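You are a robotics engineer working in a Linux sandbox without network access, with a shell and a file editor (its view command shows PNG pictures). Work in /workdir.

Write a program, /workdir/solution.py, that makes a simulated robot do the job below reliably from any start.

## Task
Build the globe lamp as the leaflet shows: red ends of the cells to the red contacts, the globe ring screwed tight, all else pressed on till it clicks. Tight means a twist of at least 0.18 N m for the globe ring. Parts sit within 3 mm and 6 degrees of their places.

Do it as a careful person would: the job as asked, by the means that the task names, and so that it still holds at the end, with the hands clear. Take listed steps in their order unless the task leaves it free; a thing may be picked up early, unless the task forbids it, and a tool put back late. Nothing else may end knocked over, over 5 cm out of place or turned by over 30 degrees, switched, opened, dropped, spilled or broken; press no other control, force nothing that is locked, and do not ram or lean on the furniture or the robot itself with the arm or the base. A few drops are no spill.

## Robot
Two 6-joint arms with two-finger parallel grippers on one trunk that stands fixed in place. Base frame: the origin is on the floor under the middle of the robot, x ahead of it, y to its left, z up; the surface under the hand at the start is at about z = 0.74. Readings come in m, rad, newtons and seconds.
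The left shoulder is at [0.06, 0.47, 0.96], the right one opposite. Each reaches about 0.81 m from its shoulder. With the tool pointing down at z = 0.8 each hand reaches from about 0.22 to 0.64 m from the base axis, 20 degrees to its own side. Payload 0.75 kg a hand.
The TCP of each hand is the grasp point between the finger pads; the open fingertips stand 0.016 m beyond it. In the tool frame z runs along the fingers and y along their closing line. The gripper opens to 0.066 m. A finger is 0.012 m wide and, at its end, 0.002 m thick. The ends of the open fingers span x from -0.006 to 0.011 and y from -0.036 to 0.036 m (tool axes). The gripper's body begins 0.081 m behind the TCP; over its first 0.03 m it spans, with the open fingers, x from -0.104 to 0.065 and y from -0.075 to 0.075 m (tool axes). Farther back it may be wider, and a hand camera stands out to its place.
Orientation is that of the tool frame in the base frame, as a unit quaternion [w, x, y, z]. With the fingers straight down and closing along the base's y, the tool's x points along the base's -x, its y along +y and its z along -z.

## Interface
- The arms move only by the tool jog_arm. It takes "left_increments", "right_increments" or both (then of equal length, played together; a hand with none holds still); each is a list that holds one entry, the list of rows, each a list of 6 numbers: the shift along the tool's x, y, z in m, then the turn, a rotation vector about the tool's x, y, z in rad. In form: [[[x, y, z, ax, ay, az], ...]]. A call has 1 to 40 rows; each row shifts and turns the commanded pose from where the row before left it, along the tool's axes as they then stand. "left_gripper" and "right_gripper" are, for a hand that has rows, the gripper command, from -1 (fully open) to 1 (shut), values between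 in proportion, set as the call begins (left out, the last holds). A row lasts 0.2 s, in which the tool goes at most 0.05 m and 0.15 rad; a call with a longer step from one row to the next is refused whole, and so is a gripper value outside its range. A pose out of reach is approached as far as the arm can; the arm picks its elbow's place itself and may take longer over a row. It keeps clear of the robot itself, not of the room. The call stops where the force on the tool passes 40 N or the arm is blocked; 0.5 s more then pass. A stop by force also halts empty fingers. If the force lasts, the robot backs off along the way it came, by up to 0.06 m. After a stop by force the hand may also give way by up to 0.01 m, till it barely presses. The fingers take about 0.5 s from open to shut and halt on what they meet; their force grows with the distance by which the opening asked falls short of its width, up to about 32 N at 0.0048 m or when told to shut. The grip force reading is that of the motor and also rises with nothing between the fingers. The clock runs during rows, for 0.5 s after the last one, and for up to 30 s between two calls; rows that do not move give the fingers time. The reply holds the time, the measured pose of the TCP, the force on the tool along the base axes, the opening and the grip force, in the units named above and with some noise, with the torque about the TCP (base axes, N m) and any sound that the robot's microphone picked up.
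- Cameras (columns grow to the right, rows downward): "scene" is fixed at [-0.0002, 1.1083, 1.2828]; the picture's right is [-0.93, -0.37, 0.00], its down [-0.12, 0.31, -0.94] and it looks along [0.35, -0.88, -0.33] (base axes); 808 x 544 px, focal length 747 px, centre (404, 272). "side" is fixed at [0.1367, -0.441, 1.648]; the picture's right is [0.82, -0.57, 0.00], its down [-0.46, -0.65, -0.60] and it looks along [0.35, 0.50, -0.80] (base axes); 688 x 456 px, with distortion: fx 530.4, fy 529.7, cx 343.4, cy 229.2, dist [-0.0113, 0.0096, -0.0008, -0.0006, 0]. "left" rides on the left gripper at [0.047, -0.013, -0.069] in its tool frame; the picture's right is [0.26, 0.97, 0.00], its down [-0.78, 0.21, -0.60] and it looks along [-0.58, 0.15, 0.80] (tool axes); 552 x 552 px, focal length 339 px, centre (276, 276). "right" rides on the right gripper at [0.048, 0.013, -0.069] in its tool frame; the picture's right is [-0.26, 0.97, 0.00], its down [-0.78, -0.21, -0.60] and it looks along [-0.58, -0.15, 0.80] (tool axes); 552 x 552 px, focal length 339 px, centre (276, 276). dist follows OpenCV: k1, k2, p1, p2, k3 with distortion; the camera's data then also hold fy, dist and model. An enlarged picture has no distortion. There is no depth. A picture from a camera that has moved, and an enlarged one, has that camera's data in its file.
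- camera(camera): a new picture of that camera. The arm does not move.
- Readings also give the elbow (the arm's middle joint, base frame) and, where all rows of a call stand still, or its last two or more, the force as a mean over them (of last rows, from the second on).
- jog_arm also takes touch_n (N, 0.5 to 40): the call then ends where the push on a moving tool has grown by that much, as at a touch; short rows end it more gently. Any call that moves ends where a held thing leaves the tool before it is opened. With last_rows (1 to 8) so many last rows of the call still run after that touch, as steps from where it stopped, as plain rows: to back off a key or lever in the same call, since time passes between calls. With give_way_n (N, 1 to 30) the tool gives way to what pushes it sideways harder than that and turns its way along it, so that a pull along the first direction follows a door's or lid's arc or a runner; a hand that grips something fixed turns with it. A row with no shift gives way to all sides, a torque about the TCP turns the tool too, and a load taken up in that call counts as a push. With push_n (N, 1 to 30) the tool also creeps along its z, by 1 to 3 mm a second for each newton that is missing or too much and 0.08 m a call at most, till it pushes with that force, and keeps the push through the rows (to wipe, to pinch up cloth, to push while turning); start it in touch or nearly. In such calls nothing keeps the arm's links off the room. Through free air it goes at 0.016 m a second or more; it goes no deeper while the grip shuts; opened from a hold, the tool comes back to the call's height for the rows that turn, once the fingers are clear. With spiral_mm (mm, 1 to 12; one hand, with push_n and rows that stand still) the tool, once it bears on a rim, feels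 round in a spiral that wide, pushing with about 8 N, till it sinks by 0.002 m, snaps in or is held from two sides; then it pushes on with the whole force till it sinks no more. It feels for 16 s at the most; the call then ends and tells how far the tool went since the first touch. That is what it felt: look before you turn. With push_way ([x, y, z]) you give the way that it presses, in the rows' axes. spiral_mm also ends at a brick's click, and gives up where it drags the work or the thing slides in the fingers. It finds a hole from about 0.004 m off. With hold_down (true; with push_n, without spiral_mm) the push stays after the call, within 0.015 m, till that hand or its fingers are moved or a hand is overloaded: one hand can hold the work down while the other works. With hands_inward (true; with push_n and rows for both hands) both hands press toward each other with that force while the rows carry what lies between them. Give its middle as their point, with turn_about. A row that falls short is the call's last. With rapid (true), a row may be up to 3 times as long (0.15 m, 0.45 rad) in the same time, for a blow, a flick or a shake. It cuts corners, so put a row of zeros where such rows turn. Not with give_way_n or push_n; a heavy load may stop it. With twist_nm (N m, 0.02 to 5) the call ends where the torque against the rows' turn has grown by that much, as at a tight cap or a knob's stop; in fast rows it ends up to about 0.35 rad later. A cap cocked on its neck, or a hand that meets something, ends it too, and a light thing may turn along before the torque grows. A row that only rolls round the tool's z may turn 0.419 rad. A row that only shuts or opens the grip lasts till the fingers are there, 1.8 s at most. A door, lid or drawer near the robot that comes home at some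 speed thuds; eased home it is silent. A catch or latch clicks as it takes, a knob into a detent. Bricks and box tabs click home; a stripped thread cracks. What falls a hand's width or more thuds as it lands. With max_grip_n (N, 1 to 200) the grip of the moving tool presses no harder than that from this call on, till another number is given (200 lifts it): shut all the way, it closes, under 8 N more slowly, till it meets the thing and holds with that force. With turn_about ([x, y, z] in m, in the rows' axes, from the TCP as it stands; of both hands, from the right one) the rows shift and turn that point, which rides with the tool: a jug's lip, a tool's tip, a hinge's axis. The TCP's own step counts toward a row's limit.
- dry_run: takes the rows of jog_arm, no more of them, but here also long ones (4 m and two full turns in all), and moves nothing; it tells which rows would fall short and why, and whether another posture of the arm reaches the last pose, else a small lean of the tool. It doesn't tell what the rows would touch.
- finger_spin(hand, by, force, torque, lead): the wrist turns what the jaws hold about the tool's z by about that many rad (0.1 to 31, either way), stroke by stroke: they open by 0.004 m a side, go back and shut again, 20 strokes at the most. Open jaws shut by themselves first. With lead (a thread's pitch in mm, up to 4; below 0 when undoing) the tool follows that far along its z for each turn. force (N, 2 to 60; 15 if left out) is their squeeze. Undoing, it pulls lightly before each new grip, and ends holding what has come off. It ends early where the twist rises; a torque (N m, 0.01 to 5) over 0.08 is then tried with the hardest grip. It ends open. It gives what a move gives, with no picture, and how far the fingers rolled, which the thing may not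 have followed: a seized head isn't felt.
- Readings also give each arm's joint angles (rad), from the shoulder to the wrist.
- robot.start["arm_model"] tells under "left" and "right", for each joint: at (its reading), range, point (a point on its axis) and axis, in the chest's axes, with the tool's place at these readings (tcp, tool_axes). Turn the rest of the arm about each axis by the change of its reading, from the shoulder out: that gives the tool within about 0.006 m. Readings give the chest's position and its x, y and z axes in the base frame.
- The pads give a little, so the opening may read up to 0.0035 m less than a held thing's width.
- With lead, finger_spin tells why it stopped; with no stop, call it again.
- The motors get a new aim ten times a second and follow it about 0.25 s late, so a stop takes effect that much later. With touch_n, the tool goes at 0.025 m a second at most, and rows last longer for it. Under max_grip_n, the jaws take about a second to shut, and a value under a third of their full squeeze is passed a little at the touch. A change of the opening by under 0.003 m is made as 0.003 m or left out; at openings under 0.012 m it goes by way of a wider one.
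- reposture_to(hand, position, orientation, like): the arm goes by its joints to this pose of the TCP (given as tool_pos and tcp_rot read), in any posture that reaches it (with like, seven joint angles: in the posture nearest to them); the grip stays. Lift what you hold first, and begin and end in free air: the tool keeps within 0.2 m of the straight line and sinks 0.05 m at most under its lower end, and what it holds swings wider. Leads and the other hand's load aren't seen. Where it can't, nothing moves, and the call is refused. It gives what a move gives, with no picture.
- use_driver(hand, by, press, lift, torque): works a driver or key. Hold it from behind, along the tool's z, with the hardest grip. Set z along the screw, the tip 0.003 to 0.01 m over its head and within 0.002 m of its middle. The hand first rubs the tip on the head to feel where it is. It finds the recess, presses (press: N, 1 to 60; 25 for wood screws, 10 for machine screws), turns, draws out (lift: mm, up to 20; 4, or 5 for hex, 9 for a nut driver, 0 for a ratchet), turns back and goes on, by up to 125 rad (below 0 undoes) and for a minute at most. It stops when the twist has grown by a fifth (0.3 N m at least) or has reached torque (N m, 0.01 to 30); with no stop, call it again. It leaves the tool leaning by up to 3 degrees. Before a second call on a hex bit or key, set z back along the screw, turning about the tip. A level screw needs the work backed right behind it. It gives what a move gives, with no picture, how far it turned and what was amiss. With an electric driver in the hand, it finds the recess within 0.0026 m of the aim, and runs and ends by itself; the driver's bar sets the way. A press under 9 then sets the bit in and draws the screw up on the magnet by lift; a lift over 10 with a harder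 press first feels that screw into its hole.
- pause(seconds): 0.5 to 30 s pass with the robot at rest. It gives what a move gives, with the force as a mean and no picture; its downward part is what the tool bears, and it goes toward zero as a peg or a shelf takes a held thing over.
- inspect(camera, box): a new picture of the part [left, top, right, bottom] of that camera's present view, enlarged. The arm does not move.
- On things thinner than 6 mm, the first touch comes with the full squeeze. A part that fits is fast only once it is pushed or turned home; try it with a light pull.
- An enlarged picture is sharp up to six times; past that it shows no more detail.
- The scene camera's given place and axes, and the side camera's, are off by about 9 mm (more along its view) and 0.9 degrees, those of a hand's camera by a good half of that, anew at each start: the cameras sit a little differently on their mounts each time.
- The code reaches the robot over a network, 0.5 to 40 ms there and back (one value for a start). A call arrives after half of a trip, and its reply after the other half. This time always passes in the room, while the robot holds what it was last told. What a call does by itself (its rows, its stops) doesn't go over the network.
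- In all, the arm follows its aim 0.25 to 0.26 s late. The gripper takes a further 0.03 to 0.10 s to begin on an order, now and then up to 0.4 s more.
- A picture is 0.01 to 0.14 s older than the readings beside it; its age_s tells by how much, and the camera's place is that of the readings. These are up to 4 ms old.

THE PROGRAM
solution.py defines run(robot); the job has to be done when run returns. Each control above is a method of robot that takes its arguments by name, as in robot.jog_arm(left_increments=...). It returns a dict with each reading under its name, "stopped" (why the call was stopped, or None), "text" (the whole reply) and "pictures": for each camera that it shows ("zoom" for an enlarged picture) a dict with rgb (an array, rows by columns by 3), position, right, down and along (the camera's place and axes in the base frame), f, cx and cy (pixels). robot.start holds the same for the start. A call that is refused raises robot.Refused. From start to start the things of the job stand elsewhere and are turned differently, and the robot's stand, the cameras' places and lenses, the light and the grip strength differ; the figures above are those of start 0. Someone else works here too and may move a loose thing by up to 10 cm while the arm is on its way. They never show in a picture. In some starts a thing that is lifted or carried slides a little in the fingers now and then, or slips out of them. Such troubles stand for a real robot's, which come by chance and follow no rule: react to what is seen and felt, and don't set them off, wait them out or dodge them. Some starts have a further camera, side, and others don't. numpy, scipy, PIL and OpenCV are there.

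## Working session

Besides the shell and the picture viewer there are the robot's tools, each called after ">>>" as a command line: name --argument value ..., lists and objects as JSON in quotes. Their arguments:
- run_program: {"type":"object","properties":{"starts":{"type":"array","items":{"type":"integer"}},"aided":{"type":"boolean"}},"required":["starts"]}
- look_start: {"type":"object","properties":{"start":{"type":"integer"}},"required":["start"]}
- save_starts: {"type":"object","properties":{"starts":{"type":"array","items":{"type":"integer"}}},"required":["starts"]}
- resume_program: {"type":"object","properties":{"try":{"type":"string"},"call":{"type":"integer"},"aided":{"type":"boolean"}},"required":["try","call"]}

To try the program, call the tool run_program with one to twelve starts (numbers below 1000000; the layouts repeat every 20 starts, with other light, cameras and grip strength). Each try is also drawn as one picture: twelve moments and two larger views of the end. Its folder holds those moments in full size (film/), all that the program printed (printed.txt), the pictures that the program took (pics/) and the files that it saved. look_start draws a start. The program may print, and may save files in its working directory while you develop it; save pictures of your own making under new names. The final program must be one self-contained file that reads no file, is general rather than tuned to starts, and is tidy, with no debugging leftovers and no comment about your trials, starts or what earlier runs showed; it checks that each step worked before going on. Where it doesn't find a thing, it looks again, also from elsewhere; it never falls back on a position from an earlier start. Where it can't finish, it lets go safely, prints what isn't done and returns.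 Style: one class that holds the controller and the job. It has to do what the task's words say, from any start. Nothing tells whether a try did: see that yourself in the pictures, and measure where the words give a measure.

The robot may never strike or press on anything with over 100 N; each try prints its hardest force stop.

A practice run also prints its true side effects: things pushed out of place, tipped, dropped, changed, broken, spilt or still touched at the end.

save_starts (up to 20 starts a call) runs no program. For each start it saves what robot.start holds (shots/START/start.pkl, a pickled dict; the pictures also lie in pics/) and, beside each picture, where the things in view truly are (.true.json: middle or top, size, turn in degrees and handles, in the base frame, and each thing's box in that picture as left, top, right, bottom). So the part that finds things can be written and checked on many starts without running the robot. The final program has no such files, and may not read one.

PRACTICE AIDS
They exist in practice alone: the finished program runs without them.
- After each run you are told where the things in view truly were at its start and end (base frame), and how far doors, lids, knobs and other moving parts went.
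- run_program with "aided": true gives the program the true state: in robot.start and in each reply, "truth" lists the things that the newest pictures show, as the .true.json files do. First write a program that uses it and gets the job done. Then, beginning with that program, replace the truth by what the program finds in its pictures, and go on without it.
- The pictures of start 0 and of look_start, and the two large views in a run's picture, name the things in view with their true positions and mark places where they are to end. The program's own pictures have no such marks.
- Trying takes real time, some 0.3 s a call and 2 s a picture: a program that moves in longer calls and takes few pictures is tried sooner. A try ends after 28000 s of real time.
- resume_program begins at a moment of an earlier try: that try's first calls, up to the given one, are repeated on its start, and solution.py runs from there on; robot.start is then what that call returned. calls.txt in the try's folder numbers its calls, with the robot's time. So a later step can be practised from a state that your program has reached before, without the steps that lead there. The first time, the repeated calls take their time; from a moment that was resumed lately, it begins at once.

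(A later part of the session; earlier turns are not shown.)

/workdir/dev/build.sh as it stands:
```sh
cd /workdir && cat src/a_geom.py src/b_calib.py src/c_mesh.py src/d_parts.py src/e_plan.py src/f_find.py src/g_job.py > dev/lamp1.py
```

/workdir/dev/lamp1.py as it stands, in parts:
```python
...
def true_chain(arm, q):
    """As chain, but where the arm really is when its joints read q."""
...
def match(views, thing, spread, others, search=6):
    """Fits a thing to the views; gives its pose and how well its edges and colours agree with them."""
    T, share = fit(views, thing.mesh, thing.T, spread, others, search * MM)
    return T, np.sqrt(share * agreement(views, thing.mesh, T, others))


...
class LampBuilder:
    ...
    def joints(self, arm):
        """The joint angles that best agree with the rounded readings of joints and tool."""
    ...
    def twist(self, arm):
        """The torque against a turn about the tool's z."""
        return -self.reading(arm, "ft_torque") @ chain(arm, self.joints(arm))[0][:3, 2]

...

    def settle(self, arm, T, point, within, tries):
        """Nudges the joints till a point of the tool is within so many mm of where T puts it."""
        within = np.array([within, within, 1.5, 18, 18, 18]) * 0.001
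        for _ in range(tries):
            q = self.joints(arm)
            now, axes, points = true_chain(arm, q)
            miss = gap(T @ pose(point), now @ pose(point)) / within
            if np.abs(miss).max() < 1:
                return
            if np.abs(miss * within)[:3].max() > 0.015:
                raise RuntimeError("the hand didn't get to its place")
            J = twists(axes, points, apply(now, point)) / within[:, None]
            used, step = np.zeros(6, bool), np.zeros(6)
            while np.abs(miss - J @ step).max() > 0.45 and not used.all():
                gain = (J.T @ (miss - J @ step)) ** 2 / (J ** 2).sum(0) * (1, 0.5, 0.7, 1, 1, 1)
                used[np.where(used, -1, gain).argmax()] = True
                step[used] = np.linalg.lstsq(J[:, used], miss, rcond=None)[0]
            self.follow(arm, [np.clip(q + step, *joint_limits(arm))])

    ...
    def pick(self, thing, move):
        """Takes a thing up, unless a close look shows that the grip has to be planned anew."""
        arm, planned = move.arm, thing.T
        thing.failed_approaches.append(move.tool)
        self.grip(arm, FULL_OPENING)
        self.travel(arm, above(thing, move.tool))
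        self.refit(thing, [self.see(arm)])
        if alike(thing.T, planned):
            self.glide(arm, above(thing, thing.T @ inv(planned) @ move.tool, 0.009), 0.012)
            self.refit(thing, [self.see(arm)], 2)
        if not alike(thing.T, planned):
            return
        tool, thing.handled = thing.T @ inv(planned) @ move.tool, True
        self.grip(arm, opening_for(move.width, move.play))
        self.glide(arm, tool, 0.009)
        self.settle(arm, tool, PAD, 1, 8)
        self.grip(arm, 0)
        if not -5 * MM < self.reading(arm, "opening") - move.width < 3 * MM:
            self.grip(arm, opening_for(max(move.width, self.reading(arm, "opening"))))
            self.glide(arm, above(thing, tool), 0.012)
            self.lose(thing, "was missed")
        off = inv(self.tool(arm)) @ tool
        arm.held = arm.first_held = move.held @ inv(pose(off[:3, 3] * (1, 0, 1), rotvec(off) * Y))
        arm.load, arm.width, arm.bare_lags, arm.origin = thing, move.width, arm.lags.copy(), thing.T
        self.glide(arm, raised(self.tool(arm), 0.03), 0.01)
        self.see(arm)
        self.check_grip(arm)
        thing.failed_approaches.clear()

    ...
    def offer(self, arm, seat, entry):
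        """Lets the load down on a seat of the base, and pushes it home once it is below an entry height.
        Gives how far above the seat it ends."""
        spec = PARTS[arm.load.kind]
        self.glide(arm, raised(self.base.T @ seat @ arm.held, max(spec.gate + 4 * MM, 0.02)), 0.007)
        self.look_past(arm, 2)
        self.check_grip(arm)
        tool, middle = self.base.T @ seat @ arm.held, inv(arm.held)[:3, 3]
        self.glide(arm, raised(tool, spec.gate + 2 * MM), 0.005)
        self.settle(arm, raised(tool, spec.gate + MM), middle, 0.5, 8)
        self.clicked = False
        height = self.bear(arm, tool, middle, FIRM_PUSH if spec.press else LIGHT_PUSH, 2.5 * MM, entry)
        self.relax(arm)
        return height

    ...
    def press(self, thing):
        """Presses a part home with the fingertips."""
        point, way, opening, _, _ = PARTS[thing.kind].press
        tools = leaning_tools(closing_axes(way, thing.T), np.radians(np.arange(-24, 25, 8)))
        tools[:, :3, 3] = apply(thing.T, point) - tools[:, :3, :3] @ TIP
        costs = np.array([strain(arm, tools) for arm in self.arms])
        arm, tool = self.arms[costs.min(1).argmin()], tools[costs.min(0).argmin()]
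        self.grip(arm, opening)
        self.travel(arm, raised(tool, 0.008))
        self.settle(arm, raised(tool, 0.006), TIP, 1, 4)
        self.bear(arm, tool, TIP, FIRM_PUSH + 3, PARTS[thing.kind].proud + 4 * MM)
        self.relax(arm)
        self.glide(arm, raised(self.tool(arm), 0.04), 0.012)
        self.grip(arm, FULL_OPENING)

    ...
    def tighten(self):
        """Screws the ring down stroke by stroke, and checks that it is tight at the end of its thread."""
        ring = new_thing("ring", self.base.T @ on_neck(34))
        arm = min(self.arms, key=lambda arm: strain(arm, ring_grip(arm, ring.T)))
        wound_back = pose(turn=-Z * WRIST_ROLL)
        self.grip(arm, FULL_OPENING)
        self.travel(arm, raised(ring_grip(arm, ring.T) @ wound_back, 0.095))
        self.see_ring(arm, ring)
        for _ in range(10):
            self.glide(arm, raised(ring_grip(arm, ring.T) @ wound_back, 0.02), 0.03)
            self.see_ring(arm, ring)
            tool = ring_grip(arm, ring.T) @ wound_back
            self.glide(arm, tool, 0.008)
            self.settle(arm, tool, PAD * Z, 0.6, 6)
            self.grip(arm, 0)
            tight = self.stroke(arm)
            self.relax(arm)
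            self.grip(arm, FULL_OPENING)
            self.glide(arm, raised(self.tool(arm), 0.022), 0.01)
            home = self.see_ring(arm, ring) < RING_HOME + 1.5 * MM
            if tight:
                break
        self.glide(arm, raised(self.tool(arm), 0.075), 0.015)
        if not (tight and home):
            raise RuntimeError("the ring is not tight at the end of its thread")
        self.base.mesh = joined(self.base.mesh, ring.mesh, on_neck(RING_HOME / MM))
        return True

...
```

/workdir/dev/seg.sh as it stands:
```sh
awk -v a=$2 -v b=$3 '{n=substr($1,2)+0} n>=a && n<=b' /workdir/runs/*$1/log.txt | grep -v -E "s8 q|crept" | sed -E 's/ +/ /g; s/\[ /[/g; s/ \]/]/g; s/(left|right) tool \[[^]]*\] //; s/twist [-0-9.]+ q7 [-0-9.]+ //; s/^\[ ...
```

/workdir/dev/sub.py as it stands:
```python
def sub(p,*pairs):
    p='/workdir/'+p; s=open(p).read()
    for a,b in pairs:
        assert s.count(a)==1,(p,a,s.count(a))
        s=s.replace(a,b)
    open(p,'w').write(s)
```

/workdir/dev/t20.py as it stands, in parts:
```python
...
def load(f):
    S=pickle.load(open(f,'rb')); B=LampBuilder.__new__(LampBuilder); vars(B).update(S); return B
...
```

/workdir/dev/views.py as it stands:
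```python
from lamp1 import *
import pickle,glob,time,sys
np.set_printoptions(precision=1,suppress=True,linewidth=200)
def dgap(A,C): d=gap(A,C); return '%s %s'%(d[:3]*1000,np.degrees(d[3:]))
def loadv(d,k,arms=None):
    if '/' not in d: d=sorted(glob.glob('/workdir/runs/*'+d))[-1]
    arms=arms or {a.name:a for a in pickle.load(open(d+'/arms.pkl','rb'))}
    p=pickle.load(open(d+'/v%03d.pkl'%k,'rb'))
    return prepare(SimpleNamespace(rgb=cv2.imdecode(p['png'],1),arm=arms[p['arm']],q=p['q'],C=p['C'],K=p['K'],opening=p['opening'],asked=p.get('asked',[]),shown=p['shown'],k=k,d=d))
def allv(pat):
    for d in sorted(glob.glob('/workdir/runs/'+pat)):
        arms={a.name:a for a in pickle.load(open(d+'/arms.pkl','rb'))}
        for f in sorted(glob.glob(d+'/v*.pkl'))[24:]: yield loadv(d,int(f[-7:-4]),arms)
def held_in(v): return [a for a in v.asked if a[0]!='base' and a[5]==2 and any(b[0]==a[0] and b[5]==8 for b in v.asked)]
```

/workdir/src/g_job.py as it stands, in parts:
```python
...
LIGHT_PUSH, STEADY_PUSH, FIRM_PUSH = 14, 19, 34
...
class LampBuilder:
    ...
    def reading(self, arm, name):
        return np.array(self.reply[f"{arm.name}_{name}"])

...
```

```bash
cd /workdir/dev; f(){ awk -v a="$2" -v b="$3" 'index($0,"mount (\047"a){p=1} index($0,b)&&/=====/{p=0} p' ../runs/$1/log.txt | sed -E 's/ +/ /g; s/^\[([0-9]+) [0-9]+\]/\1/; s/(left|right) tool \[[^]]*\] //; s/twist.*q7 [-0-9.]+//; s/\[ /[/g' | grep -v -E "LOSE|crept|s15|s1 " | cut -c1-135; }; f 042_start105 cover stick | head -50; echo; f 042_start106 globe ring | head -50
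```

```text
142 ========== mount ('cover',) checkpoint 142
142 PICK cover right cost 0.3 w 13 lean 8>7 [369.5 -16.6 -0.1] tilt 0.7 yaw 116.3 -> [311.1 -261.6 24. ] tilt 0.1 yaw 90.0
145 match cover pic [42] s6 q 0.98 col 0.96 [-0.4 -0.2 -0. ] [-0. -0. -0.2]
147 match cover pic [43] s2 q 0.98 col 0.96 [0.5 0.9 0.3] [-0. -0. 0.]
150 settle 1 [-0.4 0.3 -1.2] [-0.2 -0.2 -0. ]
151 shut F [1.9 1.6 4.5] open 12.9
153 held cover pic [44] q 0.96 [0.1 -0.4 0.1] [0.3 -0.2 0.1] slid 0.6 swung 0
153 INSERT cover right lean 7 [311.1 -261.6 24. ] tilt 0.1 yaw 90.0
155 held cover pic [45] q 0.94 [-0.1 0.4 -4.8] [0.7 0.3 0.1] slid 4.8 swung 1
157 held cover pic [46] q 0.73 [0. -0.1 0.1] [-0.7 -0.1 0.3] slid 4.7 swung 0
159 held cover pic [47] q 0.95 [0.1 0.1 -0.2] [0.7 -0.1 -0.3] slid 4.9 swung 1
159 match base pic [46, 47] s6 q 0.86 col 0.90 [-0.5 -0.1 -0.2] [0.1 -0.1 0.1]
162 held cover pic [48] q 0.93 [-0. 0. 0.1] [0. 0. -0.] slid 4.8 swung 1
162 SAY Trouble: the cover has moved in the fingers
163 shut F [3.5 0.9 6. ] open 12.9
163 SET_DOWN cover right lean 6 [369.6 -15.8 0.3] tilt 0.0 yaw 116.1
171 match cover pic [50] s6 q 0.97 col 0.95 [-0.1 -0.1 0.2] [-0. -0. -0.1]
171 PICK cover right cost 0.4 w 13 lean 8>8 [369.5 -15.9 0.2] tilt 0.0 yaw 116.0 -> [310.6 -261.7 23.8] tilt 0.1 yaw -89.9
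174 match cover pic [51] s6 q 0.88 col 0.99 [0.4 -0.4 0.3] [-0. 0. -0.1]
176 match cover pic [52] s2 q 0.87 col 0.99 [0.1 0.3 0.4] [-0. 0. 0.1]
178 settle 0 [-0.4 0.8 1.4] [-0. -0.1 -0.3]
179 shut F [-7.9 -10.2 4.4] open 12.9
181 held cover pic [53] q 0.98 [0.2 -0.3 -7.8] [0.2 0.1 0.2] slid 7.8 swung -0
181 SAY Trouble: the cover has moved in the fingers
182 shut F [-1.8 -2.2 -8. ] open 12.9
182 SET_DOWN cover right lean 8 [370. -15.9 0.4] tilt 0.0 yaw 116.1
190 match cover pic [55] s6 q 0.88 col 0.99 [-0.3 -0.1 0.2] [-0. 0. 0.3]
190 PICK cover right cost 0.5 w 13 lean 0>0 [369.7 -16.1 0.2] tilt 0.0 yaw 116.3 -> [310.6 -261.7 23.8] tilt 0.1 yaw 90.1
193 match cover pic [56] s6 q 0.99 col 0.97 [-0.7 0.3 0.3] [-0. -0. 0.1]
195 match cover pic [57] s2 q 0.99 col 0.97 [0.1 -0.1 -0. ] [-0. -0. -0.2]
200 settle 3 [-0.1 0.7 1.3] [0.2 -0.3 -0. ]
201 shut F [0.7 0.4 -0.3] open 12.9
203 held cover pic [58] q 0.98 [-0.2 0.1 0.4] [0. -0.5 0. ] slid 0.6 swung -0
203 INSERT cover right lean 0 [310.6 -261.7 23.8] tilt 0.1 yaw 90.1
205 held cover pic [59] q 0.97 [-0. -0.1 -0. ] [-0.1 0.1 0. ] slid 0.6 swung -0
207 held cover pic [60] q 0.77 [-0. -0. -0.] [-0.1 0. 0. ] slid 0.6 swung -0
209 held cover pic [61] q 0.96 [0. 0. -0.] [-0. 0.1 0. ] slid 0.6 swung -0
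209 match base pic [60, 61] s6 q 0.77 col 0.86 [-0.3 0. 0.2] [0.1 -0. -0.1]
212 held cover pic [62] q 0.97 [-0. 0.1 0.2] [0.2 0.1 0. ] slid 0.7 swung -0
221 settle 8 [1.1 -0. 2.4] [0. -0.1 -0.3]
221 bear 34 F [4.5 3.9 -7.9] open 12.9 [1.1 -0. 20.4] [0. -0.1 -0.3]
222 . F [-0.3 -1. 4.7] open 12.9  [0.7 0.4 18.4] [0. 0. -0.]
223 . F [-4.9 -4.9 2.6] open 12.9  [-0.8 0.5 14.2] [-0.5 0.2 -0.1]
224 . F [2.1 2.1 6. ] open 12.9  [-0.7 0.3 11.3] [-0.2 0.1 0.1]
225 . F [2.1 2.9 5.9] open 12.9  [-0.4 -0.5 7.8] [-0.3 0.2 0. ]
226 . F [1.2 2.8 6. ] open 12.9  [0.2 -0.6 5. ] [-0.3 0.2 -0. ]
227 . F [3.6 0.7 6.4] open 12.9  [-0.6 0.7 1.7] [-0.2 0.1 -0.1]
228 . F [-5.1 -3.1 12. ] open 12.9  [-0.7 0.5 1.2] [-0.3 0.2 -0. ]
229 . F [-1.1 0.8 14.3] open 12.9  [-0.1 0.6 0.9] [0. 0.3 -0.3]
230 ** jog_arm {'heard': 'snap'}

241 ========== mount ('globe',) checkpoint 241
241 PICK globe left cost 4.3 w 42 lean 40>40 [712.1 197.1 0.7] tilt 0.2 yaw -1.3 -> [385. 175. 0.] tilt 0.0 yaw -90.0
244 match globe pic [60] s6 q 1.00 col 0.99 [-0. 0.4 0.6] [0. -0. 0.5]
246 match globe pic [61] s2 q 1.00 col 0.99 [-0.3 -0.3 0.5] [0. -0. -0.5]
248 settle 0 [-0.8 0. -1.2] [-0.2 0.2 0.4]
249 shut F [-17.5 6.9 4.6] open 40.6
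251 held globe pic [62] q 1.00 [0.8 -0. -0.3] [0.2 -0. -0.2] slid 0.8 swung -0
251 INSERT globe left lean 40 [311.4 51.3 37.2] tilt 0.1 yaw -75.4
253 held globe pic [63] q 0.88 [-0. 0.1 0.1] [0.2 0.1 -0.3] slid 0.7 swung -0
253 match base pic [63] s6 q 0.78 col 0.80 [0.2 -0.9 -0.2] [-0. 0. -0.1]
256 held globe pic [64] q 0.89 [-0. 0.1 -0. ] [0. 0. -0.] slid 0.7 swung -0
256 match base pic [64] s2 q 0.85 col 0.94 [-0. 0.9 -0. ] [-0. -0. 0.]
258 settle 1 [-0.4 0.4 -0.4] [-0.1 -0.2 0.2]
258 bear 14 F [3. -2.2 4.6] open 40.6 [-0.4 0.4 7.1] [-0.1 -0.2 0.2]
259 . F [-0.8 3.2 6.7] open 40.6  [-0.6 0.4 4.7] [-0. -0.1 0.3]
260 . F [-1.1 4. 6.6] open 40.6  [-0.3 1. 0.7] [0.2 -0.2 0.4]
261 . F [1.2 4. 9.7] open 40.6  [1.4 -1.7 0.6] [-0.7 -0.6 0.6]
262 . F [7. -8. -8.9] open 40.6  [2.9 -3. 10.7] [-1.1 -1.5 0. ]
263 . F [2.3 -0.7 10.8] open 40.6  [0.2 0.2 0.6] [-0.1 -0.2 0.5]
264 . F [-1.9 0.9 13.8] open 40.6  [0.2 0.2 0.6] [-0.1 -0.2 0.5]
265 OFFER 0.6 
266 held globe pic [65] q 0.91 [-0. -0.1 0.3] [-0.2 0.2 -0. ] slid 0.7 swung -0
270 match base pic [66] s3 q 0.96 col 0.93 [0.4 -2.1 -0.5] [-0. 0. -0.4]
270 match globe pic [66] s3 q 0.99 col 0.99 [-0.3 3.7 1.6] [-0.3 -0.1 -0.1]
270 SAY Trouble: the globe is not in its seat
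278 match base pic [67, 68, 69] s6 q 0.67 col 0.70 [0.4 2.5 0. ] [-0. -0.1 0.4]
278 spot globe 3 [311.8 52. 37.5] tilt 0.2 yaw 54.4
278 PICK globe left cost 0.0 w 42 lean 0>0 [311.8 52. 37.5] tilt 0.2 yaw 54.4 -> [312.3 51.6 37.1] tilt 0.1 yaw 59.6
281 match globe pic [70] s6 q 0.94 col 0.99 [0. 0.3 -0.5] [0.2 -0.2 0.5]
283 match globe pic [71] s2 q 0.96 col 0.99 [0.1 -0. 0.2] [-0. -0. -0.]
290 settle 5 [-0.2 -0.7 0.1] [-0.2 0.2 -0.2]
291 shut F [2.5 -4.4 -2. ] open 40.6
293 held globe pic [72] q 0.96 [0.4 -0.3 0.1] [-0.3 -0.2 -0.1] slid 0.4 swung 0
293 INSERT globe left lean 0 [312.3 51.6 37.1] tilt 0.1 yaw 59.6
295 held globe pic [73] q 0.96 [0. -0.1 -0. ] [0.1 0.1 -0.1] slid 0.5 swung 0
295 match base pic [73] s6 q 0.91 col 0.88 [-0.1 0.2 -0.3] [-0. 0. 0.]
298 held globe pic [74] q 0.99 [-0.1 0.1 0. ] [-0.2 -0.2 -0.2] slid 0.4 swung 0
298 match base pic [74] s2 q 0.94 col 0.88 [0.1 -0.1 -0.5] [-0. 0. 0.]
301 settle 2 [0.3 -0.4 0. ] [-0.2 0.1 0.1]
301 bear 14 F [0.3 -1.7 2.4] open 40.6 [0.3 -0.4 7.5] [-0.2 0.1 0.1]
302 . F [0.3 -0.4 3.2] open 40.6  [-0.3 0.4 6.4] [0. 0.2 0.1]
303 . F [-1.3 1.2 4.1] open 40.6  [-0. 0. 2.9] [-0. 0.2 0.1]
304 . F [-0.4 -1.4 6.6] open 40.6  [0.3 -0.6 1. ] [-0.1 0.1 0.1]
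305 . F [-4.7 4.6 7.3] open 40.6  [0.3 -0.6 1. ] [-0.1 0.1 0.1]
306 . F [-0.7 -2.8 12.1] open 40.6  [0.4 -0.6 1. ] [-0.1 0.1 0.1]
307 . F [3.2 -5.9 19. ] open 40.6  [0.4 -0.6 1. ] [-0.1 0.1 0.1]
308 OFFER 1.0 
309 held globe pic [75] q 0.99 [-0. 0. 0.1] [0. -0.1 -0.2] slid 0.4 swung 0
313 match base pic [76] s3 q 0.87 col 0.87 [-0.2 -0.3 -0.4] [-0. -0. -0.1]
313 match globe pic [76] s3 q 0.94 col 0.99 [0.4 -0.1 0.5] [0.2 0. -0.6]
```

```bash
cd /workdir/dev; cat > part.sh <<'E'
awk -v a="$2" -v b="$3" 'index($0,"mount (\047"a){p=1} index($0,b)&&/=====/{p=0} p' /workdir/runs/$1/log.txt | sed -E 's/ +/ /g; s/^\[([0-9]+) [0-9]+\]/\1/; s/(left|right) tool \[[^]]*\] //; s/twist.*q7 [-0-9.]+//; s/\[ /[/g' | grep -v -E "LOSE|crept|s15|s1 " | cut -c1-135
E
sh part.sh 042_start107 ring tighten | head -12; echo; sh part.sh 042_start108 globe ring | head -12; echo; sh part.sh 042_start109 stick globe | tail -22; sh part.sh 042_start105 ring tighten | head -7
```

```text
288 ========== mount ('ring',) checkpoint 288
288 PICK ring left cost 3.6 w 58 lean 32>32 [628.9 106.9 0.2] tilt 0.1 yaw 129.0 -> [560. 300. 0.] tilt 0.0 yaw 120.0
291 match ring pic [66] s6 q 0.85 col 0.97 [0.1 -0.4 0.3] [-0. -0. -2.4]
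293 match ring pic [67] s2 q 0.84 col 0.95 [-0.1 0.2 0.3] [0. -0. -0.8]
298 settle 3 [-0.4 0.7 -1. ] [0.1 0.4 -0.2]
299 shut F [-6.9 5. 1.2] open 57.7
301 held ring pic [68] q 0.89 [-0.3 0.1 0.5] [0.2 -0.1 -0. ] slid 0.6 swung 0
301 SET_DOWN ring left lean 31 [560. 300. 0.] tilt 0.0 yaw 120.0
303 held ring pic [69] q 0.95 [-0. 0. 0.] [0. -0. -0.1] slid 0.6 swung 0
309 match ring pic [70] s6 q 0.82 col 0.97 [-1.8 -0.5 0.4] [-0. -0. 0.4]
309 PICK ring left cost 0.4 w 58 lean 8>8 [558.2 299.5 0.4] tilt 0.0 yaw 120.4 -> [282.6 33.4 35.8] tilt 0.0 yaw 60.8
312 match ring pic [71] s6 q 0.67 col 0.90 [-0.2 0.4 0. ] [0. -0. 1.5]

237 ========== mount ('globe',) checkpoint 237
237 PICK globe right cost 1.6 w 42 lean 32>32 [614.2 -85.5 0.3] tilt 0.1 yaw -9.7 -> [332.3 52.7 36.7] tilt 0.0 yaw 15.0
241 match globe pic [56] s6 q 0.99 col 0.99 [-0.1 0.1 0.2] [0. -0. 1.7]
243 match globe pic [57] s2 q 1.00 col 0.99 [0.1 -0.3 0.2] [0. -0. 0.4]
253 settle 8 [-1.5 -1. -5.7] [-0.2 0.2 -0.2]
254 shut F [-2.7 -2. -1.3] open 46.2
256 SAY Trouble: the globe was missed
263 match base pic [59] s6 q 0.83 col 0.81 [-0.9 1.6 -0.3] [0. 0. 0.1]
263 spot globe 3 [615.7 -84.5 0.3] tilt 0.1 yaw 32.6
263 PICK globe right cost 2.0 w 42 lean 32>32 [615.7 -84.5 0.3] tilt 0.1 yaw 32.6 -> [331.4 54.2 36.8] tilt 0.0 yaw 60.0
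267 match globe pic [61] s6 q 1.00 col 0.99 [-0. 0.3 0.3] [0.2 -0.2 0.9]
269 match globe pic [62] s2 q 1.00 col 0.99 [0.3 -0.3 0.2] [0.1 -0.2 0.1]

198 match stick pic [51] s2 q 0.89 col 0.80 [0.2 0. 0.2] [-0.4 -0.4 -0. ]
204 settle 4 [0.2 0.9 -1.1] [0. 0.3 -0. ]
205 shut F [-4.8 -2.1 -1. ] open 15.4
207 held stick pic [52] q 0.72 [0.1 -0.1 -0.2] [0.3 0.7 0.1] slid 0.2 swung 1
207 INSERT stick left lean 60 [335.8 51.7 30.2] tilt 0.1 yaw -136.5
210 held stick pic [53] q 0.80 [0. 0.1 0.1] [0.1 0.3 -0. ] slid 0.3 swung 1
210 match base pic [53] s6 q 0.65 col 0.52 [-0.3 0.5 0.4] [-0. 0. -0.9]
213 held stick pic [54] q 0.78 [0.1 0.1 0. ] [-0.1 -0.1 -0. ] slid 0.4 swung 1
213 match base pic [54] s2 q 0.77 col 0.74 [-0.7 -0.1 0.9] [0. 0. 0.]
215 settle 1 [-0.2 -0.4 0.6] [0.1 -0.1 -0. ]
215 bear 34 F [-10.6 7.5 3.7] open 15.4 [-0.2 -0.4 7.6] [0.1 -0.1 -0. ]
216 . F [-7.7 7. 6.6] open 15.4  [-0.5 1.3 6. ] [0.4 -0.4 -0.5]
217 . F [-10.5 8.3 5.5] open 15.4  [0.6 0.5 5.7] [0.3 -0.4 -0.1]
218 . F [-8.3 8.2 7.1] open 15.4  [0.3 -0.2 5.1] [0.3 -0.1 0.2]
219 . F [-7.7 3.3 13.7] open 15.4  [-0.5 -0.7 3.3] [0.5 -0.8 -0.4]
220 . F [-11.8 4.5 14.2] open 15.4  [-0.5 -0.7 3.2] [0.4 -0.7 -0.4]
221 . F [-8.5 0.7 14.8] open 15.4  [-0.6 -0.7 3.2] [0.1 0. -0.1]
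222 ** jog_arm {'heard': 'snap'}
222 . F [0.9 -6.4 19. ] open 15.6  [2.1 2.6 -0.2] [0.5 -1. -0.6]
223 OFFER -0.2 clicked
227 match base pic [55] s3 q 0.78 col 0.62 [-0.4 -1. 0.1] [0.1 0. 0.8]
227 match stick pic [55] s3 q 0.65 col 0.56 [3. 3.2 1.4] [-3.2 1.3 5.9]
322 ========== mount ('ring',) checkpoint 322
322 PICK ring left cost 2.0 w 58 lean 8>8 [528.2 290.4 0.3] tilt 0.1 yaw 106.9 -> [310. 0. 0.] tilt 0.0 yaw 30.0
326 match ring pic [77] s6 q 0.04 col 0.12 [-4.2 0.2 -0. ] [-0. -0. -0.1]
326 SAY Trouble: the ring is not where it was
332 match base pic [80] s6 q 0.94 col 0.91 [-3.8 -4.7 0.1] [0. -0. -0.2]
332 spot ring 3 [508.5 345.8 0.5] tilt 0.1 yaw -157.2
332 PICK ring left cost 2.0 w 58 lean 8>8 [508.5 345.8 0.5] tilt 0.1 yaw -157.2 -> [310. 0. 0.] tilt 0.0 yaw 180.0
```

```bash
cd /workdir/dev; cat jd.py; python3 jd.py 042_start108 242 254 | cut -c1-200;  python3 jd.py 042_start106 258 264 | cut -c1-200; sh part.sh 042_start107 ring tighten | grep -B12 SAY | head -14
```

```text
import pickle,sys,numpy as np
np.set_printoptions(precision=0,suppress=True,linewidth=200)
D=pickle.load(open('../runs/%s/data.pkl'%sys.argv[1],'rb')); p=None
for n,name,aim,q,F,Tq,lags in D:
    if int(sys.argv[2])<=n<=int(sys.argv[3]): print(n,name[0],'daim',(aim-p[0])*1000,'dq',(q-p[1])*1000,'lag',(aim-q)*1000,'L',lags[:,1:3].T.ravel()*1000,'F',F)
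    p=aim,q
242 r daim [-18.  40. -39.  48.  12. -85.] dq [-12.  45. -48.  49.  11. -85.] lag [ -6.  11. -11.   8.   3. -16.] L [-15.  18. -17.   2.] F [-18. -12.   2.]
244 r daim [0. 0. 0. 0. 0. 0.] dq [-1.  0. -0.  0. -0. -2.] lag [ -6.  11. -11.   8.   3. -14.] L [-17.  14. -14.   4.] F [-16. -10.   2.]
245 r daim [  -2.  310. -342.    1.   30.   -3.] dq [  -4.  311. -349.    6.   45.   -9.] lag [ -4.  10.  -3.   3. -13.  -7.] L [-17.  14. -14.   4.] F [-23. -15.   4.]
246 r daim [-2.  0.  0.  0. -8.  0.] dq [ -2.   1.  -1.   7. -11.  -8.] lag [-3.  9. -2. -4. -9.  1.] L [-18.  12.  -7.   9.] F [-16. -11.   5.]
247 r daim [-1.  0.  0.  0.  8.  0.] dq [-1.  1.  0.  3. -3. -5.] lag [-3.  8. -3. -7.  2.  6.] L [-18.  12.  -7.   9.] F [0. 1. 3.]
248 r daim [  0. -28.   0.   0.   9.   0.] dq [ 0. -0. -0. -9.  5. 11.] lag [ -3. -19.  -2.   2.   6.  -4.] L [-18.  12.  -7.   9.] F [12.  8. -4.]
249 r daim [5. 0. 0. 0. 4. 0.] dq [ 1.  0. -2.  6. 16. -7.] lag [  2. -19.  -0.  -4.  -6.   3.] L [-19.  12.  -7.   9.] F [ 7.  4. -2.]
250 r daim [  0.   0.   0.   0. -19.   0.] dq [ -0.  -0.  -6.  -4. -11.   0.] lag [  2. -19.   5.   0. -14.   2.] L [-19.  12.  -7.   9.] F [ 2.  1. -2.]
251 r daim [  2.  -6.  24.  -9. -14.  12.] dq [  2.   1.  16. -11. -21.  19.] lag [  1. -26.  13.   2.  -7.  -5.] L [-19.  12.  -7.   9.] F [19. 12. -4.]
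252 r daim [ 0. -5.  0.  0. 18.  0.] dq [ 1.  0.  8. -2.  6.  2.] lag [  0. -32.   5.   4.   5.  -7.] L [-25.  12.  -7.  11.] F [17. 10. -8.]
253 r daim [  0.  -9.   0.   0. -19.   0.] dq [-0. -1.  1.  2. -6.  0.] lag [  0. -40.   4.   2.  -8.  -7.] L [-31.  12.  -7.  11.] F [ 7.  4. -6.]
254 r daim [0. 0. 0. 0. 0. 0.] dq [-0. -0. -0. -0. -1. -4.] lag [  0. -40.   4.   2.  -7.  -3.] L [-38.  12.  -7.  11.] F [-3. -2. -1.]
258 l daim [  1.   9.   0.  22.   0. -21.] dq [  2.   8.   2.  19.  -3. -19.] lag [  5.  16.   9.  12.  -1. -12.] L [-45.  12.  -6.  14.] F [ 3. -2.  5.]
259 l daim [  0.   7.   0.  20.  -8. -22.] dq [-0.  7. -0. 10. -0. -9.] lag [  5.  17.  10.  22.  -9. -25.] L [-45.  14.  -6.  14.] F [-1.  3.  7.]
260 l daim [  0.   7.   0.  22.  -3. -26.] dq [  0.   9.   0.  14.  -6. -16.] lag [  5.  15.   9.  30.  -7. -35.] L [-45.  15.  -6.  14.] F [-1.  4.  7.]
261 l daim [  0.   8.   0.  31.   0. -37.] dq [  0.   5.   0.  53.  -3. -52.] lag [  4.  18.   9.   8.  -4. -19.] L [-45.  15.  -6.  14.] F [ 1.  4. 10.]
262 l daim [  0. -66.   0. -42.   4.  43.] dq [  0. -24.  -0. -31.   1.  22.] lag [  4. -24.  10.  -2.  -1.   2.] L [-45.  15.  -6.  14.] F [ 7. -8. -9.]
263 l daim [ 0. 73.  6.  0.  0.  8.] dq [-1. 21.  0. -5.  2. 16.] lag [ 5. 28. 15.  3. -3. -6.] L [-30.  28.  -6.  14.] F [ 2. -1. 11.]
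264 l daim [ -0.   8.   3. -16.  -4.   0.] dq [-0. -0.  0. -0. -0.  1.] lag [  5.  35.  18. -13.  -7.  -6.] L [-23.  36.  -3.  18.] F [-2.  1. 14.]
327 settle 2 [0.3 -0.1 0.3] [-0. -0.2 0.2]
327 bear 14 F [2. -4.7 4. ] open 57.3 [0.3 -0.1 70.3] [-0. -0.2 0.2]
328 . F [1.7 -3.5 5.5] open 57.3  [0.8 -0.3 69.9] [-0.1 -0.2 0.2]
329 . F [-1.8 4.7 1.7] open 57.3  [-0. 1. 68.3] [0.1 -0.1 0.1]
330 . F [-2.4 4.9 6.1] open 57.3  [-0.7 3.1 66.6] [0.3 0.2 -0.2]
331 . F [-2.2 4.6 9.5] open 57.3  [0.8 -1.3 66.8] [-0.6 -0.3 -0.1]
332 . F [-3.3 9.7 7.7] open 56.9  [0.1 0.6 66.3] [-0. -0.2 0. ]
333 . F [-3.2 8.9 10.5] open 56.9  [-0.3 1.6 64.9] [0.3 -0.1 -0.2]
334 . F [-1.7 4.2 14.9] open 56.9  [1. -0.3 63.5] [-0.1 -0.2 -0.1]
335 OFFER 63.5 
337 held ring pic [76] q 0.85 [0.2 -1.2 0.6] [-11.8 -2.4 -0.4] slid 1.4 swung 13
337 match base pic [76] s2 q 0.96 col 0.93 [0.2 0.1 0.1] [0.1 -0. 0.1]
337 SAY Trouble: the ring has moved in the fingers
```

```bash
cd /workdir/runs; python3 - <<'E'
import glob,re,numpy as np,collections
c=collections.Counter(); big=[]
for f in sorted(glob.glob('03[5-7]*/log.txt')+glob.glob('04*/log.txt')):
    L=open(f).read().split('\n')
    for i,l in enumerate(L):
        m=re.search(r'settle (\d+) \[([^]]*)\]',l)
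        if m:
            e=np.array(m[2].split(),float); c[int(m[1])]+=1
            if np.abs(e[:2]).max()>1.8 or abs(e[2])>3: big.append((f[:12],l.split()[0],e.tolist(),L[i+1].split()[2:4]))
print(sorted(c.items())); [print(*b) for b in big]
E
```

```text
[(0, 152), (1, 162), (2, 114), (3, 76), (4, 54), (5, 54), (6, 41), (7, 17), (8, 90)]
035_start61/ [294 [-1.7, -4.3, -1.1] ['shut', 'left']
035_start68/ [68 [-2.4, 0.6, -1.9] ['shut', 'left']
036_start84/ [175 [-1.1, 1.5, 3.9] ['bear', '34']
036_start85/ [208 [-0.7, 4.3, -1.9] ['shut', 'left']
036_start85/ [225 [1.4, -1.7, 3.9] ['bear', '34']
037_start88/ [232 [2.0, 2.5, 1.9] ['bear', '34']
037_start88/ [419 [-1.5, 2.2, -0.5] ['shut', 'left']
037_start89/ [501 [1.9, 0.1, 0.5] ['bear', '34']
037_start90/ [295 [1.9, 0.8, 4.4] ['bear', '34']
040_start93/ [298 [-1.8, 2.0, 3.2] ['bear', '34']
041_start100 [290 [-2.1, -1.3, -2.4] ['bear', '14']
041_start100 [439 [1.6, 3.0, 1.8] ['shut', 'right']
041_start101 [378 [2.0, 1.2, 0.2] ['shut', 'left']
041_start103 [537 [-0.3, 2.0, -2.7] ['bear', '34']
041_start99/ [104 [-0.1, -2.1, -2.0] ['bear', '34']
042_start104 [341 [-0.1, -2.0, 1.6] ['shut', 'left']
042_start105 [305 [-0.6, 0.2, -3.1] ['bear', '14']
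042_start105 [466 [1.7, 2.1, 2.3] ['shut', 'right']
042_start107 [374 [2.3, -1.0, 2.1] ['bear', '14']
042_start108 [214 [-1.8, -0.1, -3.4] ['shut', 'left']
042_start108 [253 [-1.5, -1.0, -5.7] ['shut', 'right']
```

```bash
cd /workdir/dev; python3 - <<'E'
from sub import sub
sub('src/g_job.py',('''    def settle(self, arm, T, point, within, tries):
        """Nudges the joints till a point of the tool is within so many mm of where T puts it."""
''','''    def settle(self, arm, T, point, within, tries=14):
        """Nudges the joints till a point of the tool is within so many mm of where T puts it.
        The longer the joints stick and slip, the less it asks."""
'''),('''        for _ in range(tries):
            q = self.joints(arm)
''','''        for done in range(tries):
            q = self.joints(arm)
'''),('''            if np.abs(miss).max() < 1:
''','''            if np.abs(miss).max() < max(0.7 + 0.1 * done, 1):
'''),('PAD, 1, 8)','PAD, 1)'),('middle, 0.5, 8)','middle, 0.5)'),('PAD * Z, 0.6, 6)','PAD * Z, 0.6)'),('TIP, 1, 4)','TIP, 1, 6)'))
E
sh build.sh; grep -n "self.settle" lamp1.py; sh seg.sh 037_start90 284 300 | cut -c1-150; python3 jd.py 040_start93 289 299 | cut -c1-170
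```

```text
1483:                    self.settle(arm, raised(T, height), point, 0.7, 1)
1491:                    self.settle(arm, raised(T, height - 2.5 * MM), point, 0.5, 1)
1492:                    self.settle(arm, raised(T, apply(self.tool(arm) - T, point)[2]), point, 1.1, 2)
1638:        self.settle(arm, tool, PAD, 1)
1722:        self.settle(arm, raised(tool, spec.gate + MM), middle, 0.5)
1767:        self.settle(arm, raised(tool, 0.006), TIP, 1, 6)
1870:            self.settle(arm, tool, PAD * Z, 0.6)
286 held stick pic [67] q 0.68 [0.1 -0.1 0.1] [-0. -0.2 -0.] slid 0.7 swung -0
286 match base pic [67] s2 q 0.63 col 0.80 [-0.4 -0.6 -0.1] [0. 0. -0.2]
295 settle 8 [1.9 0.8 4.4] [0.3 -0.2 0.1]
295 bear 34 F [5.3 3.8 25.1] open 15.4 [1.9 0.8 11.4] [0.3 -0.2 0.1]
296 OFFER 11.4 
298 held stick pic [68] q 0.53 [0.1 0. 0.7] [-0.6 -0.1 -0.] slid 1.3 swung 0
298 match base pic [68] s2 q 0.67 col 0.84 [-0.3 -0.8 0.2] [0. 0. -0.2]
290 r daim [  6.  24.   0.  10. -13. -28.] dq [  6.  22.  -5.  17. -20. -33.] lag [ 0. -1.  2. -8. -4. -4.] L [-46.  -4.  -4.   3.] F [-1. -2.  4.]
291 r daim [ -6.   7.   0. -15.  13.  15.] dq [-2.  2.  0. -2.  6.  7.] lag [ -3.   4.   2. -22.   3.   4.] L [-46.  -3.  -4.   3.] F [-4. -1.  7.]
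292 r daim [-3.  5.  0. -6.  5.  0.] dq [-3.  1. -1. -3.  9.  7.] lag [ -4.   8.   3. -25.  -0.  -3.] L [-46.   3.  -4.   3.] F [-8. -6.  9.]
293 r daim [ 0.  4.  0. -6. -9.  0.] dq [ -1.  10.  -4. -11.  -4.  -3.] lag [ -2.   2.   8. -20.  -5.   1.] L [-46.   7.  -4.   3.] F [4. 3. 5.]
294 r daim [  7. -53.   0.   0.   9.   0.] dq [ 1. -1.  0. -7.  5. -2.] lag [  4. -50.   7. -13.  -1.   3.] L [-47.   5.  -4.   3.] F [ 5.  4. -7.]
295 r daim [ 0. -2.  0. 15.  0.  0.] dq [ 0. -0.  0. -0.  0.  4.] lag [  4. -52.   7.   2.  -1.  -1.] L [-49.   5.  -4.   3.] F [ 2.  1. -8.]
296 r daim [ 0. -2.  0. 10.  0.  0.] dq [  2. -10.   4.  17.  -1.  -4.] lag [  1. -45.   3.  -5.  -1.   3.] L [-52.   5.  -4.   3.] F [14. 14. -8.]
297 r daim [  0.  55.   0. -23. -13.   0.] dq [ 2.  1. -0.  0. -2.  0.] lag [ -0.  10.   3. -28. -11.   3.] L [-48.   7.  -4.   3.] F [ 4.  1. 12.]
298 r daim [-7.  5.  0. -2.  0.  0.] dq [-0. -0. -0. -0. -0.  4.] lag [ -7.  14.   3. -30. -11.  -1.] L [-48.   8.  -4.   3.] F [-7. -8. 13.]
299 r daim [-4.  3.  0. -5.  0.  0.] dq [-1.  1.  0.  0.  0. -2.] lag [-10.  17.   3. -34. -11.   1.] L [-47.  13.  -4.   3.] F [-11.  -8.  14.]
```

```bash
cd /workdir/dev; python3 - <<'E'
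from sub import sub
sub('src/g_job.py',('''        The longer the joints stick and slip, the less it asks."""
''','''        The longer the joints stick and slip, the less it asks; it gives up where the hand rests on something."""
'''),('''            if np.abs(miss).max() < max(0.7 + 0.1 * done, 1):
''','''            resting = done > 3 and self.reading(arm, "ft_force")[2] > LIGHT_PUSH
            if resting or np.abs(miss).max() < max(0.7 + 0.1 * done, 1):
'''))
E
sh build.sh; cat > t37.py <<'E'
from views import *
import re
for f in sorted(glob.glob('/workdir/runs/0[2-9]*/log.txt')):
    d=f[:-8]
    if '038_' in d or '039_' in d: continue
    for l in open(f):
        m=re.match(r'\[(\d+) .*LOSE (\w+) slipped out',l)
        if m:
            try: arms={a.name:a for a in pickle.load(open(d+'/arms.pkl','rb'))}
            except Exception: continue
            D=pickle.load(open(d+'/data.pkl','rb')); i=[x[0] for x in D].index(int(m[1]))
            print(d[-12:],m[2],[(true_chain(arms[x[1]],x[3])[0][:3,3]*1000-(0,0,740)).round().tolist() for x in D[i-1:i+1]])
E
python3 t37.py
```

```text
Traceback (most recent call last):
  File "/workdir/dev/t37.py", line 11, in <module>
    D=pickle.load(open(d+'/data.pkl','rb')); i=[x[0] for x in D].index(int(m[1]))
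                  ~~~~^^^^^^^^^^^^^^^^^^^^
FileNotFoundError: [Errno 2] No such file or directory: '/workdir/runs/024_start28/data.pkl'
```

```bash
cd /workdir/runs; for f in 0[2-9]*/log.txt; do case $f in 038*|039*) continue;; esac; grep -B3 "LOSE .* slipped out" $f | grep -v LOSE | sed -E 's/ +/ /g; s/^\[([0-9]+) [0-9]+\]/\1/; s/: .the held.*//; s/tool.*//; s/pic.*//; s/lean.*//; s/\[.*//' | tr '\n' ';' | sed "s#^#${f%/*}: #; s/\$/\n/"; done
```

```text
024_start28: 82 match cell ;82 INSERT cell right cost 0.1 w 18 ;83 ** jog_arm {'stopped in row 12 (right hand)';
032_start33: 274 . left ;275 . left ;276 ** jog_arm {'stopped in row 2 (left hand)';
034_start68: 158 match cover ;158 INSERT cover right ;159 ** jog_arm {'stopped in row 19 (right hand)';
035_start79: 122 settle 1 ;123 shut right ;124 ** jog_arm {'stopped in row 6 (right hand)';
037_start82: 102 held cell ;102 INSERT cell right ;103 ** jog_arm {'stopped in row 11 (right hand)';
037_start88: 185 INSERT cover right ;187 held cover ;188 ** jog_arm {'stopped in row 1 (right hand)';
037_start91: 118 held cell ;118 INSERT cell left ;119 ** jog_arm {'stopped in row 19 (left hand)';
040_start95: 118 held cell ;118 INSERT cell right ;119 ** jog_arm {'stopped in row 10 (right hand)';
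041_start100: 60 settle 1 ;61 shut right ;62 ** jog_arm {'stopped in row 6 (right hand)';
```

>>> run_program --starts '[110,111,112,113,114,115]'

```text
start 110: the program ran to its end; ended at 961 s after 504 calls; force stops 0; side effects: none; picture: runs/043_start110/film.png
truly, at the start (base frame, m): lamp base middle [0.53, -0.094, 0.761], turned 61.0 degrees; lamp globe middle [0.374, -0.19, 0.78], turned 175.0 degrees; lamp cell middle [0.426, -0.313, 0.757], turned -85.0 degrees; lamp cell middle [0.47, -0.309, 0.757], turned -85.0 degrees; cell cover middle [0.266, -0.409, 0.759], turned 172.0 degrees; light stick middle [0.358, -0.088, 0.753], turned 129.0 degrees; globe ring middle [0.686, 0.183, 0.749], turned 139.0 degrees; lamp hat middle [0.554, 0.077, 0.756], turned -111.0 degrees; wooden ring middle [0.477, 0.077, 0.745], turned -105.0 degrees; cell rest middle [0.447, -0.311, 0.746], turned -85.0 degrees
truly, at the end (base frame, m): lamp base middle [0.48, -0.153, 0.761], turned 93.0 degrees; lamp globe middle [0.482, -0.202, 0.817], turned 167.0 degrees; lamp cell middle [0.461, -0.116, 0.776], turned 94.0 degrees; lamp cell middle [0.495, -0.114, 0.776], turned 93.0 degrees; cell cover middle [0.478, -0.115, 0.784], turned 94.0 degrees; light stick middle [0.482, -0.203, 0.791], turned -82.0 degrees; globe ring middle [0.482, -0.203, 0.779], turned 12.0 degrees; lamp hat middle [0.482, -0.202, 0.865], turned -87.0 degrees; cell rest middle [0.446, -0.311, 0.746], turned -85.0 degrees
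The lamp is built.
calls 504 pics 99 real 1700 cpu 215 rss 462

start 111: the program ran to its end; ended at 864 s after 443 calls; force stops 0; side effects: none; picture: runs/043_start111/film.png
truly, at the start (base frame, m): lamp base middle [0.487, 0.175, 0.761], turned 98.0 degrees; lamp globe middle [0.573, 0.361, 0.78], turned 177.0 degrees; lamp cell middle [0.463, -0.016, 0.757], turned -79.0 degrees; lamp cell middle [0.506, -0.007, 0.757], turned -79.0 degrees; cell cover middle [0.331, 0.046, 0.759], turned 180.0 degrees; light stick middle [0.508, 0.442, 0.753], turned -87.0 degrees; globe ring middle [0.295, 0.164, 0.749], turned -36.0 degrees; lamp hat middle [0.328, 0.497, 0.756], turned -43.0 degrees; wooden ring middle [0.379, 0.302, 0.745], turned -79.0 degrees; cell rest middle [0.483, -0.012, 0.746], turned -79.0 degrees
truly, at the end (base frame, m): lamp base middle [0.451, 0.2, 0.761], turned 66.0 degrees; lamp globe middle [0.429, 0.154, 0.817], turned 130.0 degrees; lamp cell middle [0.45, 0.242, 0.776], turned 67.0 degrees; lamp cell middle [0.481, 0.228, 0.776], turned 66.0 degrees; cell cover middle [0.466, 0.235, 0.784], turned -114.0 degrees; light stick middle [0.429, 0.154, 0.791], turned -135.0 degrees; globe ring middle [0.43, 0.154, 0.779], turned 73.0 degrees; lamp hat middle [0.429, 0.154, 0.865], turned -113.0 degrees; wooden ring middle [0.379, 0.302, 0.745], turned -79.0 degrees
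The lamp is built.
calls 443 pics 88 real 1620 cpu 208 rss 462

start 112: the program ran to its end; ended at 824 s after 432 calls; force stops 0; side effects: none; picture: runs/043_start112/film.png
truly, at the start (base frame, m): lamp base middle [0.462, -0.067, 0.761], turned 130.0 degrees; lamp globe middle [0.586, 0.069, 0.78], turned 30.0 degrees; lamp cell middle [0.387, -0.269, 0.757], turned -60.0 degrees; lamp cell middle [0.425, -0.248, 0.757], turned -60.0 degrees; cell cover middle [0.479, -0.436, 0.759], turned 113.0 degrees; light stick middle [0.531, 0.301, 0.753], turned -18.0 degrees; globe ring middle [0.441, 0.204, 0.749], turned 179.0 degrees; lamp hat middle [0.617, 0.161, 0.756], turned -86.0 degrees; cell rest middle [0.405, -0.259, 0.746], turned -60.0 degrees; wooden ring middle [0.461, 0.115, 0.745], turned -94.0 degrees
truly, at the end (base frame, m): lamp base middle [0.32, -0.083, 0.761], turned -86.0 degrees; lamp globe middle [0.317, -0.033, 0.817], turned -13.0 degrees; lamp cell middle [0.306, -0.122, 0.776], turned -86.0 degrees; lamp cell middle [0.34, -0.119, 0.776], turned -86.0 degrees; cell cover middle [0.323, -0.12, 0.784], turned -86.0 degrees; light stick middle [0.317, -0.032, 0.791], turned 100.0 degrees; globe ring middle [0.317, -0.033, 0.779], turned 139.0 degrees; lamp hat middle [0.317, -0.033, 0.865], turned -90.0 degrees; cell rest middle [0.404, -0.26, 0.746], turned -60.0 degrees
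The lamp is built.
calls 432 pics 85 real 1528 cpu 186 rss 462

start 113: the program ran to its end; ended at 952 s after 526 calls; force stops 0; side effects: none; picture: runs/043_start113/film.png
truly, at the start (base frame, m): lamp base middle [0.546, 0.041, 0.761], turned -98.0 degrees; lamp globe middle [0.639, 0.365, 0.78], turned 78.0 degrees; lamp cell middle [0.394, -0.151, 0.757], turned -68.0 degrees; lamp cell middle [0.435, -0.135, 0.757], turned -68.0 degrees; cell cover middle [0.517, -0.365, 0.759], turned -68.0 degrees; light stick middle [0.649, -0.035, 0.753], turned -50.0 degrees; globe ring middle [0.365, 0.16, 0.749], turned 13.0 degrees; lamp hat middle [0.424, 0.017, 0.756], turned -63.0 degrees; wooden ring middle [0.449, 0.205, 0.745], turned -86.0 degrees; cell rest middle [0.413, -0.144, 0.746], turned -68.0 degrees
truly, at the end (base frame, m): lamp base middle [0.294, 0.0, 0.761], turned -88.0 degrees; lamp globe middle [0.293, 0.05, 0.817], turned 11.0 degrees; lamp cell middle [0.278, -0.038, 0.776], turned -88.0 degrees; lamp cell middle [0.312, -0.037, 0.776], turned -89.0 degrees; cell cover middle [0.295, -0.038, 0.784], turned 92.0 degrees; light stick middle [0.293, 0.051, 0.791], turned -72.0 degrees; globe ring middle [0.293, 0.05, 0.779], turned -18.0 degrees; lamp hat middle [0.293, 0.05, 0.865], turned -89.0 degrees; wooden ring middle [0.449, 0.205, 0.745], turned -86.0 degrees
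Trouble: the hat slipped out of the fingers
The lamp is built.
calls 526 pics 96 real 1724 cpu 193 rss 461

start 114: the program ran to its end; ended at 861 s after 489 calls; force stops 0; side effects: none; picture: runs/043_start114/film.png
truly, at the start (base frame, m): lamp base middle [0.49, 0.049, 0.761], turned -97.0 degrees; lamp globe middle [0.57, 0.252, 0.78], turned 41.0 degrees; lamp cell middle [0.331, -0.064, 0.757], turned -126.0 degrees; lamp cell middle [0.367, -0.09, 0.757], turned -126.0 degrees; cell cover middle [0.566, -0.159, 0.759], turned 92.0 degrees; light stick middle [0.336, 0.314, 0.753], turned -100.0 degrees; globe ring middle [0.335, 0.145, 0.749], turned 41.0 degrees; lamp hat middle [0.507, 0.394, 0.756], turned 121.0 degrees; cell rest middle [0.348, -0.076, 0.746], turned -126.0 degrees; wooden ring middle [0.433, 0.22, 0.745], turned -91.0 degrees
truly, at the end (base frame, m): lamp base middle [0.333, 0.049, 0.761], turned -178.0 degrees; lamp globe middle [0.382, 0.05, 0.817], turned 5.0 degrees; lamp cell middle [0.294, 0.064, 0.776], turned -177.0 degrees; lamp cell middle [0.295, 0.03, 0.776], turned -178.0 degrees; cell cover middle [0.295, 0.047, 0.784], turned -177.0 degrees; light stick middle [0.383, 0.051, 0.791], turned 73.0 degrees; globe ring middle [0.383, 0.051, 0.779], turned 29.0 degrees; lamp hat middle [0.382, 0.05, 0.865], turned 2.0 degrees; wooden ring middle [0.433, 0.22, 0.745], turned -91.0 degrees
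The lamp is built.
calls 489 pics 83 real 1693 cpu 179 rss 462

start 115: the program ran to its end; ended at 870 s after 471 calls; force stops 0; side effects: none; picture: runs/043_start115/film.png
truly, at the start (base frame, m): lamp base middle [0.354, -0.076, 0.761], turned -113.0 degrees; lamp globe middle [0.519, -0.241, 0.78], turned 125.0 degrees; lamp cell middle [0.367, -0.303, 0.757], turned -110.0 degrees; lamp cell middle [0.408, -0.318, 0.757], turned -110.0 degrees; cell cover middle [0.45, -0.455, 0.759], turned 104.0 degrees; light stick middle [0.611, 0.017, 0.753], turned -34.0 degrees; globe ring middle [0.538, 0.133, 0.749], turned 157.0 degrees; lamp hat middle [0.64, -0.074, 0.756], turned -96.0 degrees; cell rest middle [0.386, -0.31, 0.746], turned -110.0 degrees; wooden ring middle [0.462, -0.039, 0.745], turned -101.0 degrees
truly, at the end (base frame, m): lamp base middle [0.31, -0.079, 0.761], turned -87.0 degrees; lamp globe middle [0.308, -0.029, 0.817], turned 162.0 degrees; lamp cell middle [0.329, -0.116, 0.777], turned -88.0 degrees; lamp cell middle [0.296, -0.118, 0.777], turned -87.0 degrees; cell cover middle [0.312, -0.117, 0.784], turned -87.0 degrees; light stick middle [0.308, -0.029, 0.791], turned 54.0 degrees; globe ring middle [0.308, -0.029, 0.779], turned 114.0 degrees; lamp hat middle [0.308, -0.029, 0.865], turned -88.0 degrees; cell rest middle [0.386, -0.31, 0.746], turned -110.0 degrees
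The lamp is built.
calls 471 pics 93 real 1610 cpu 183 rss 462
```

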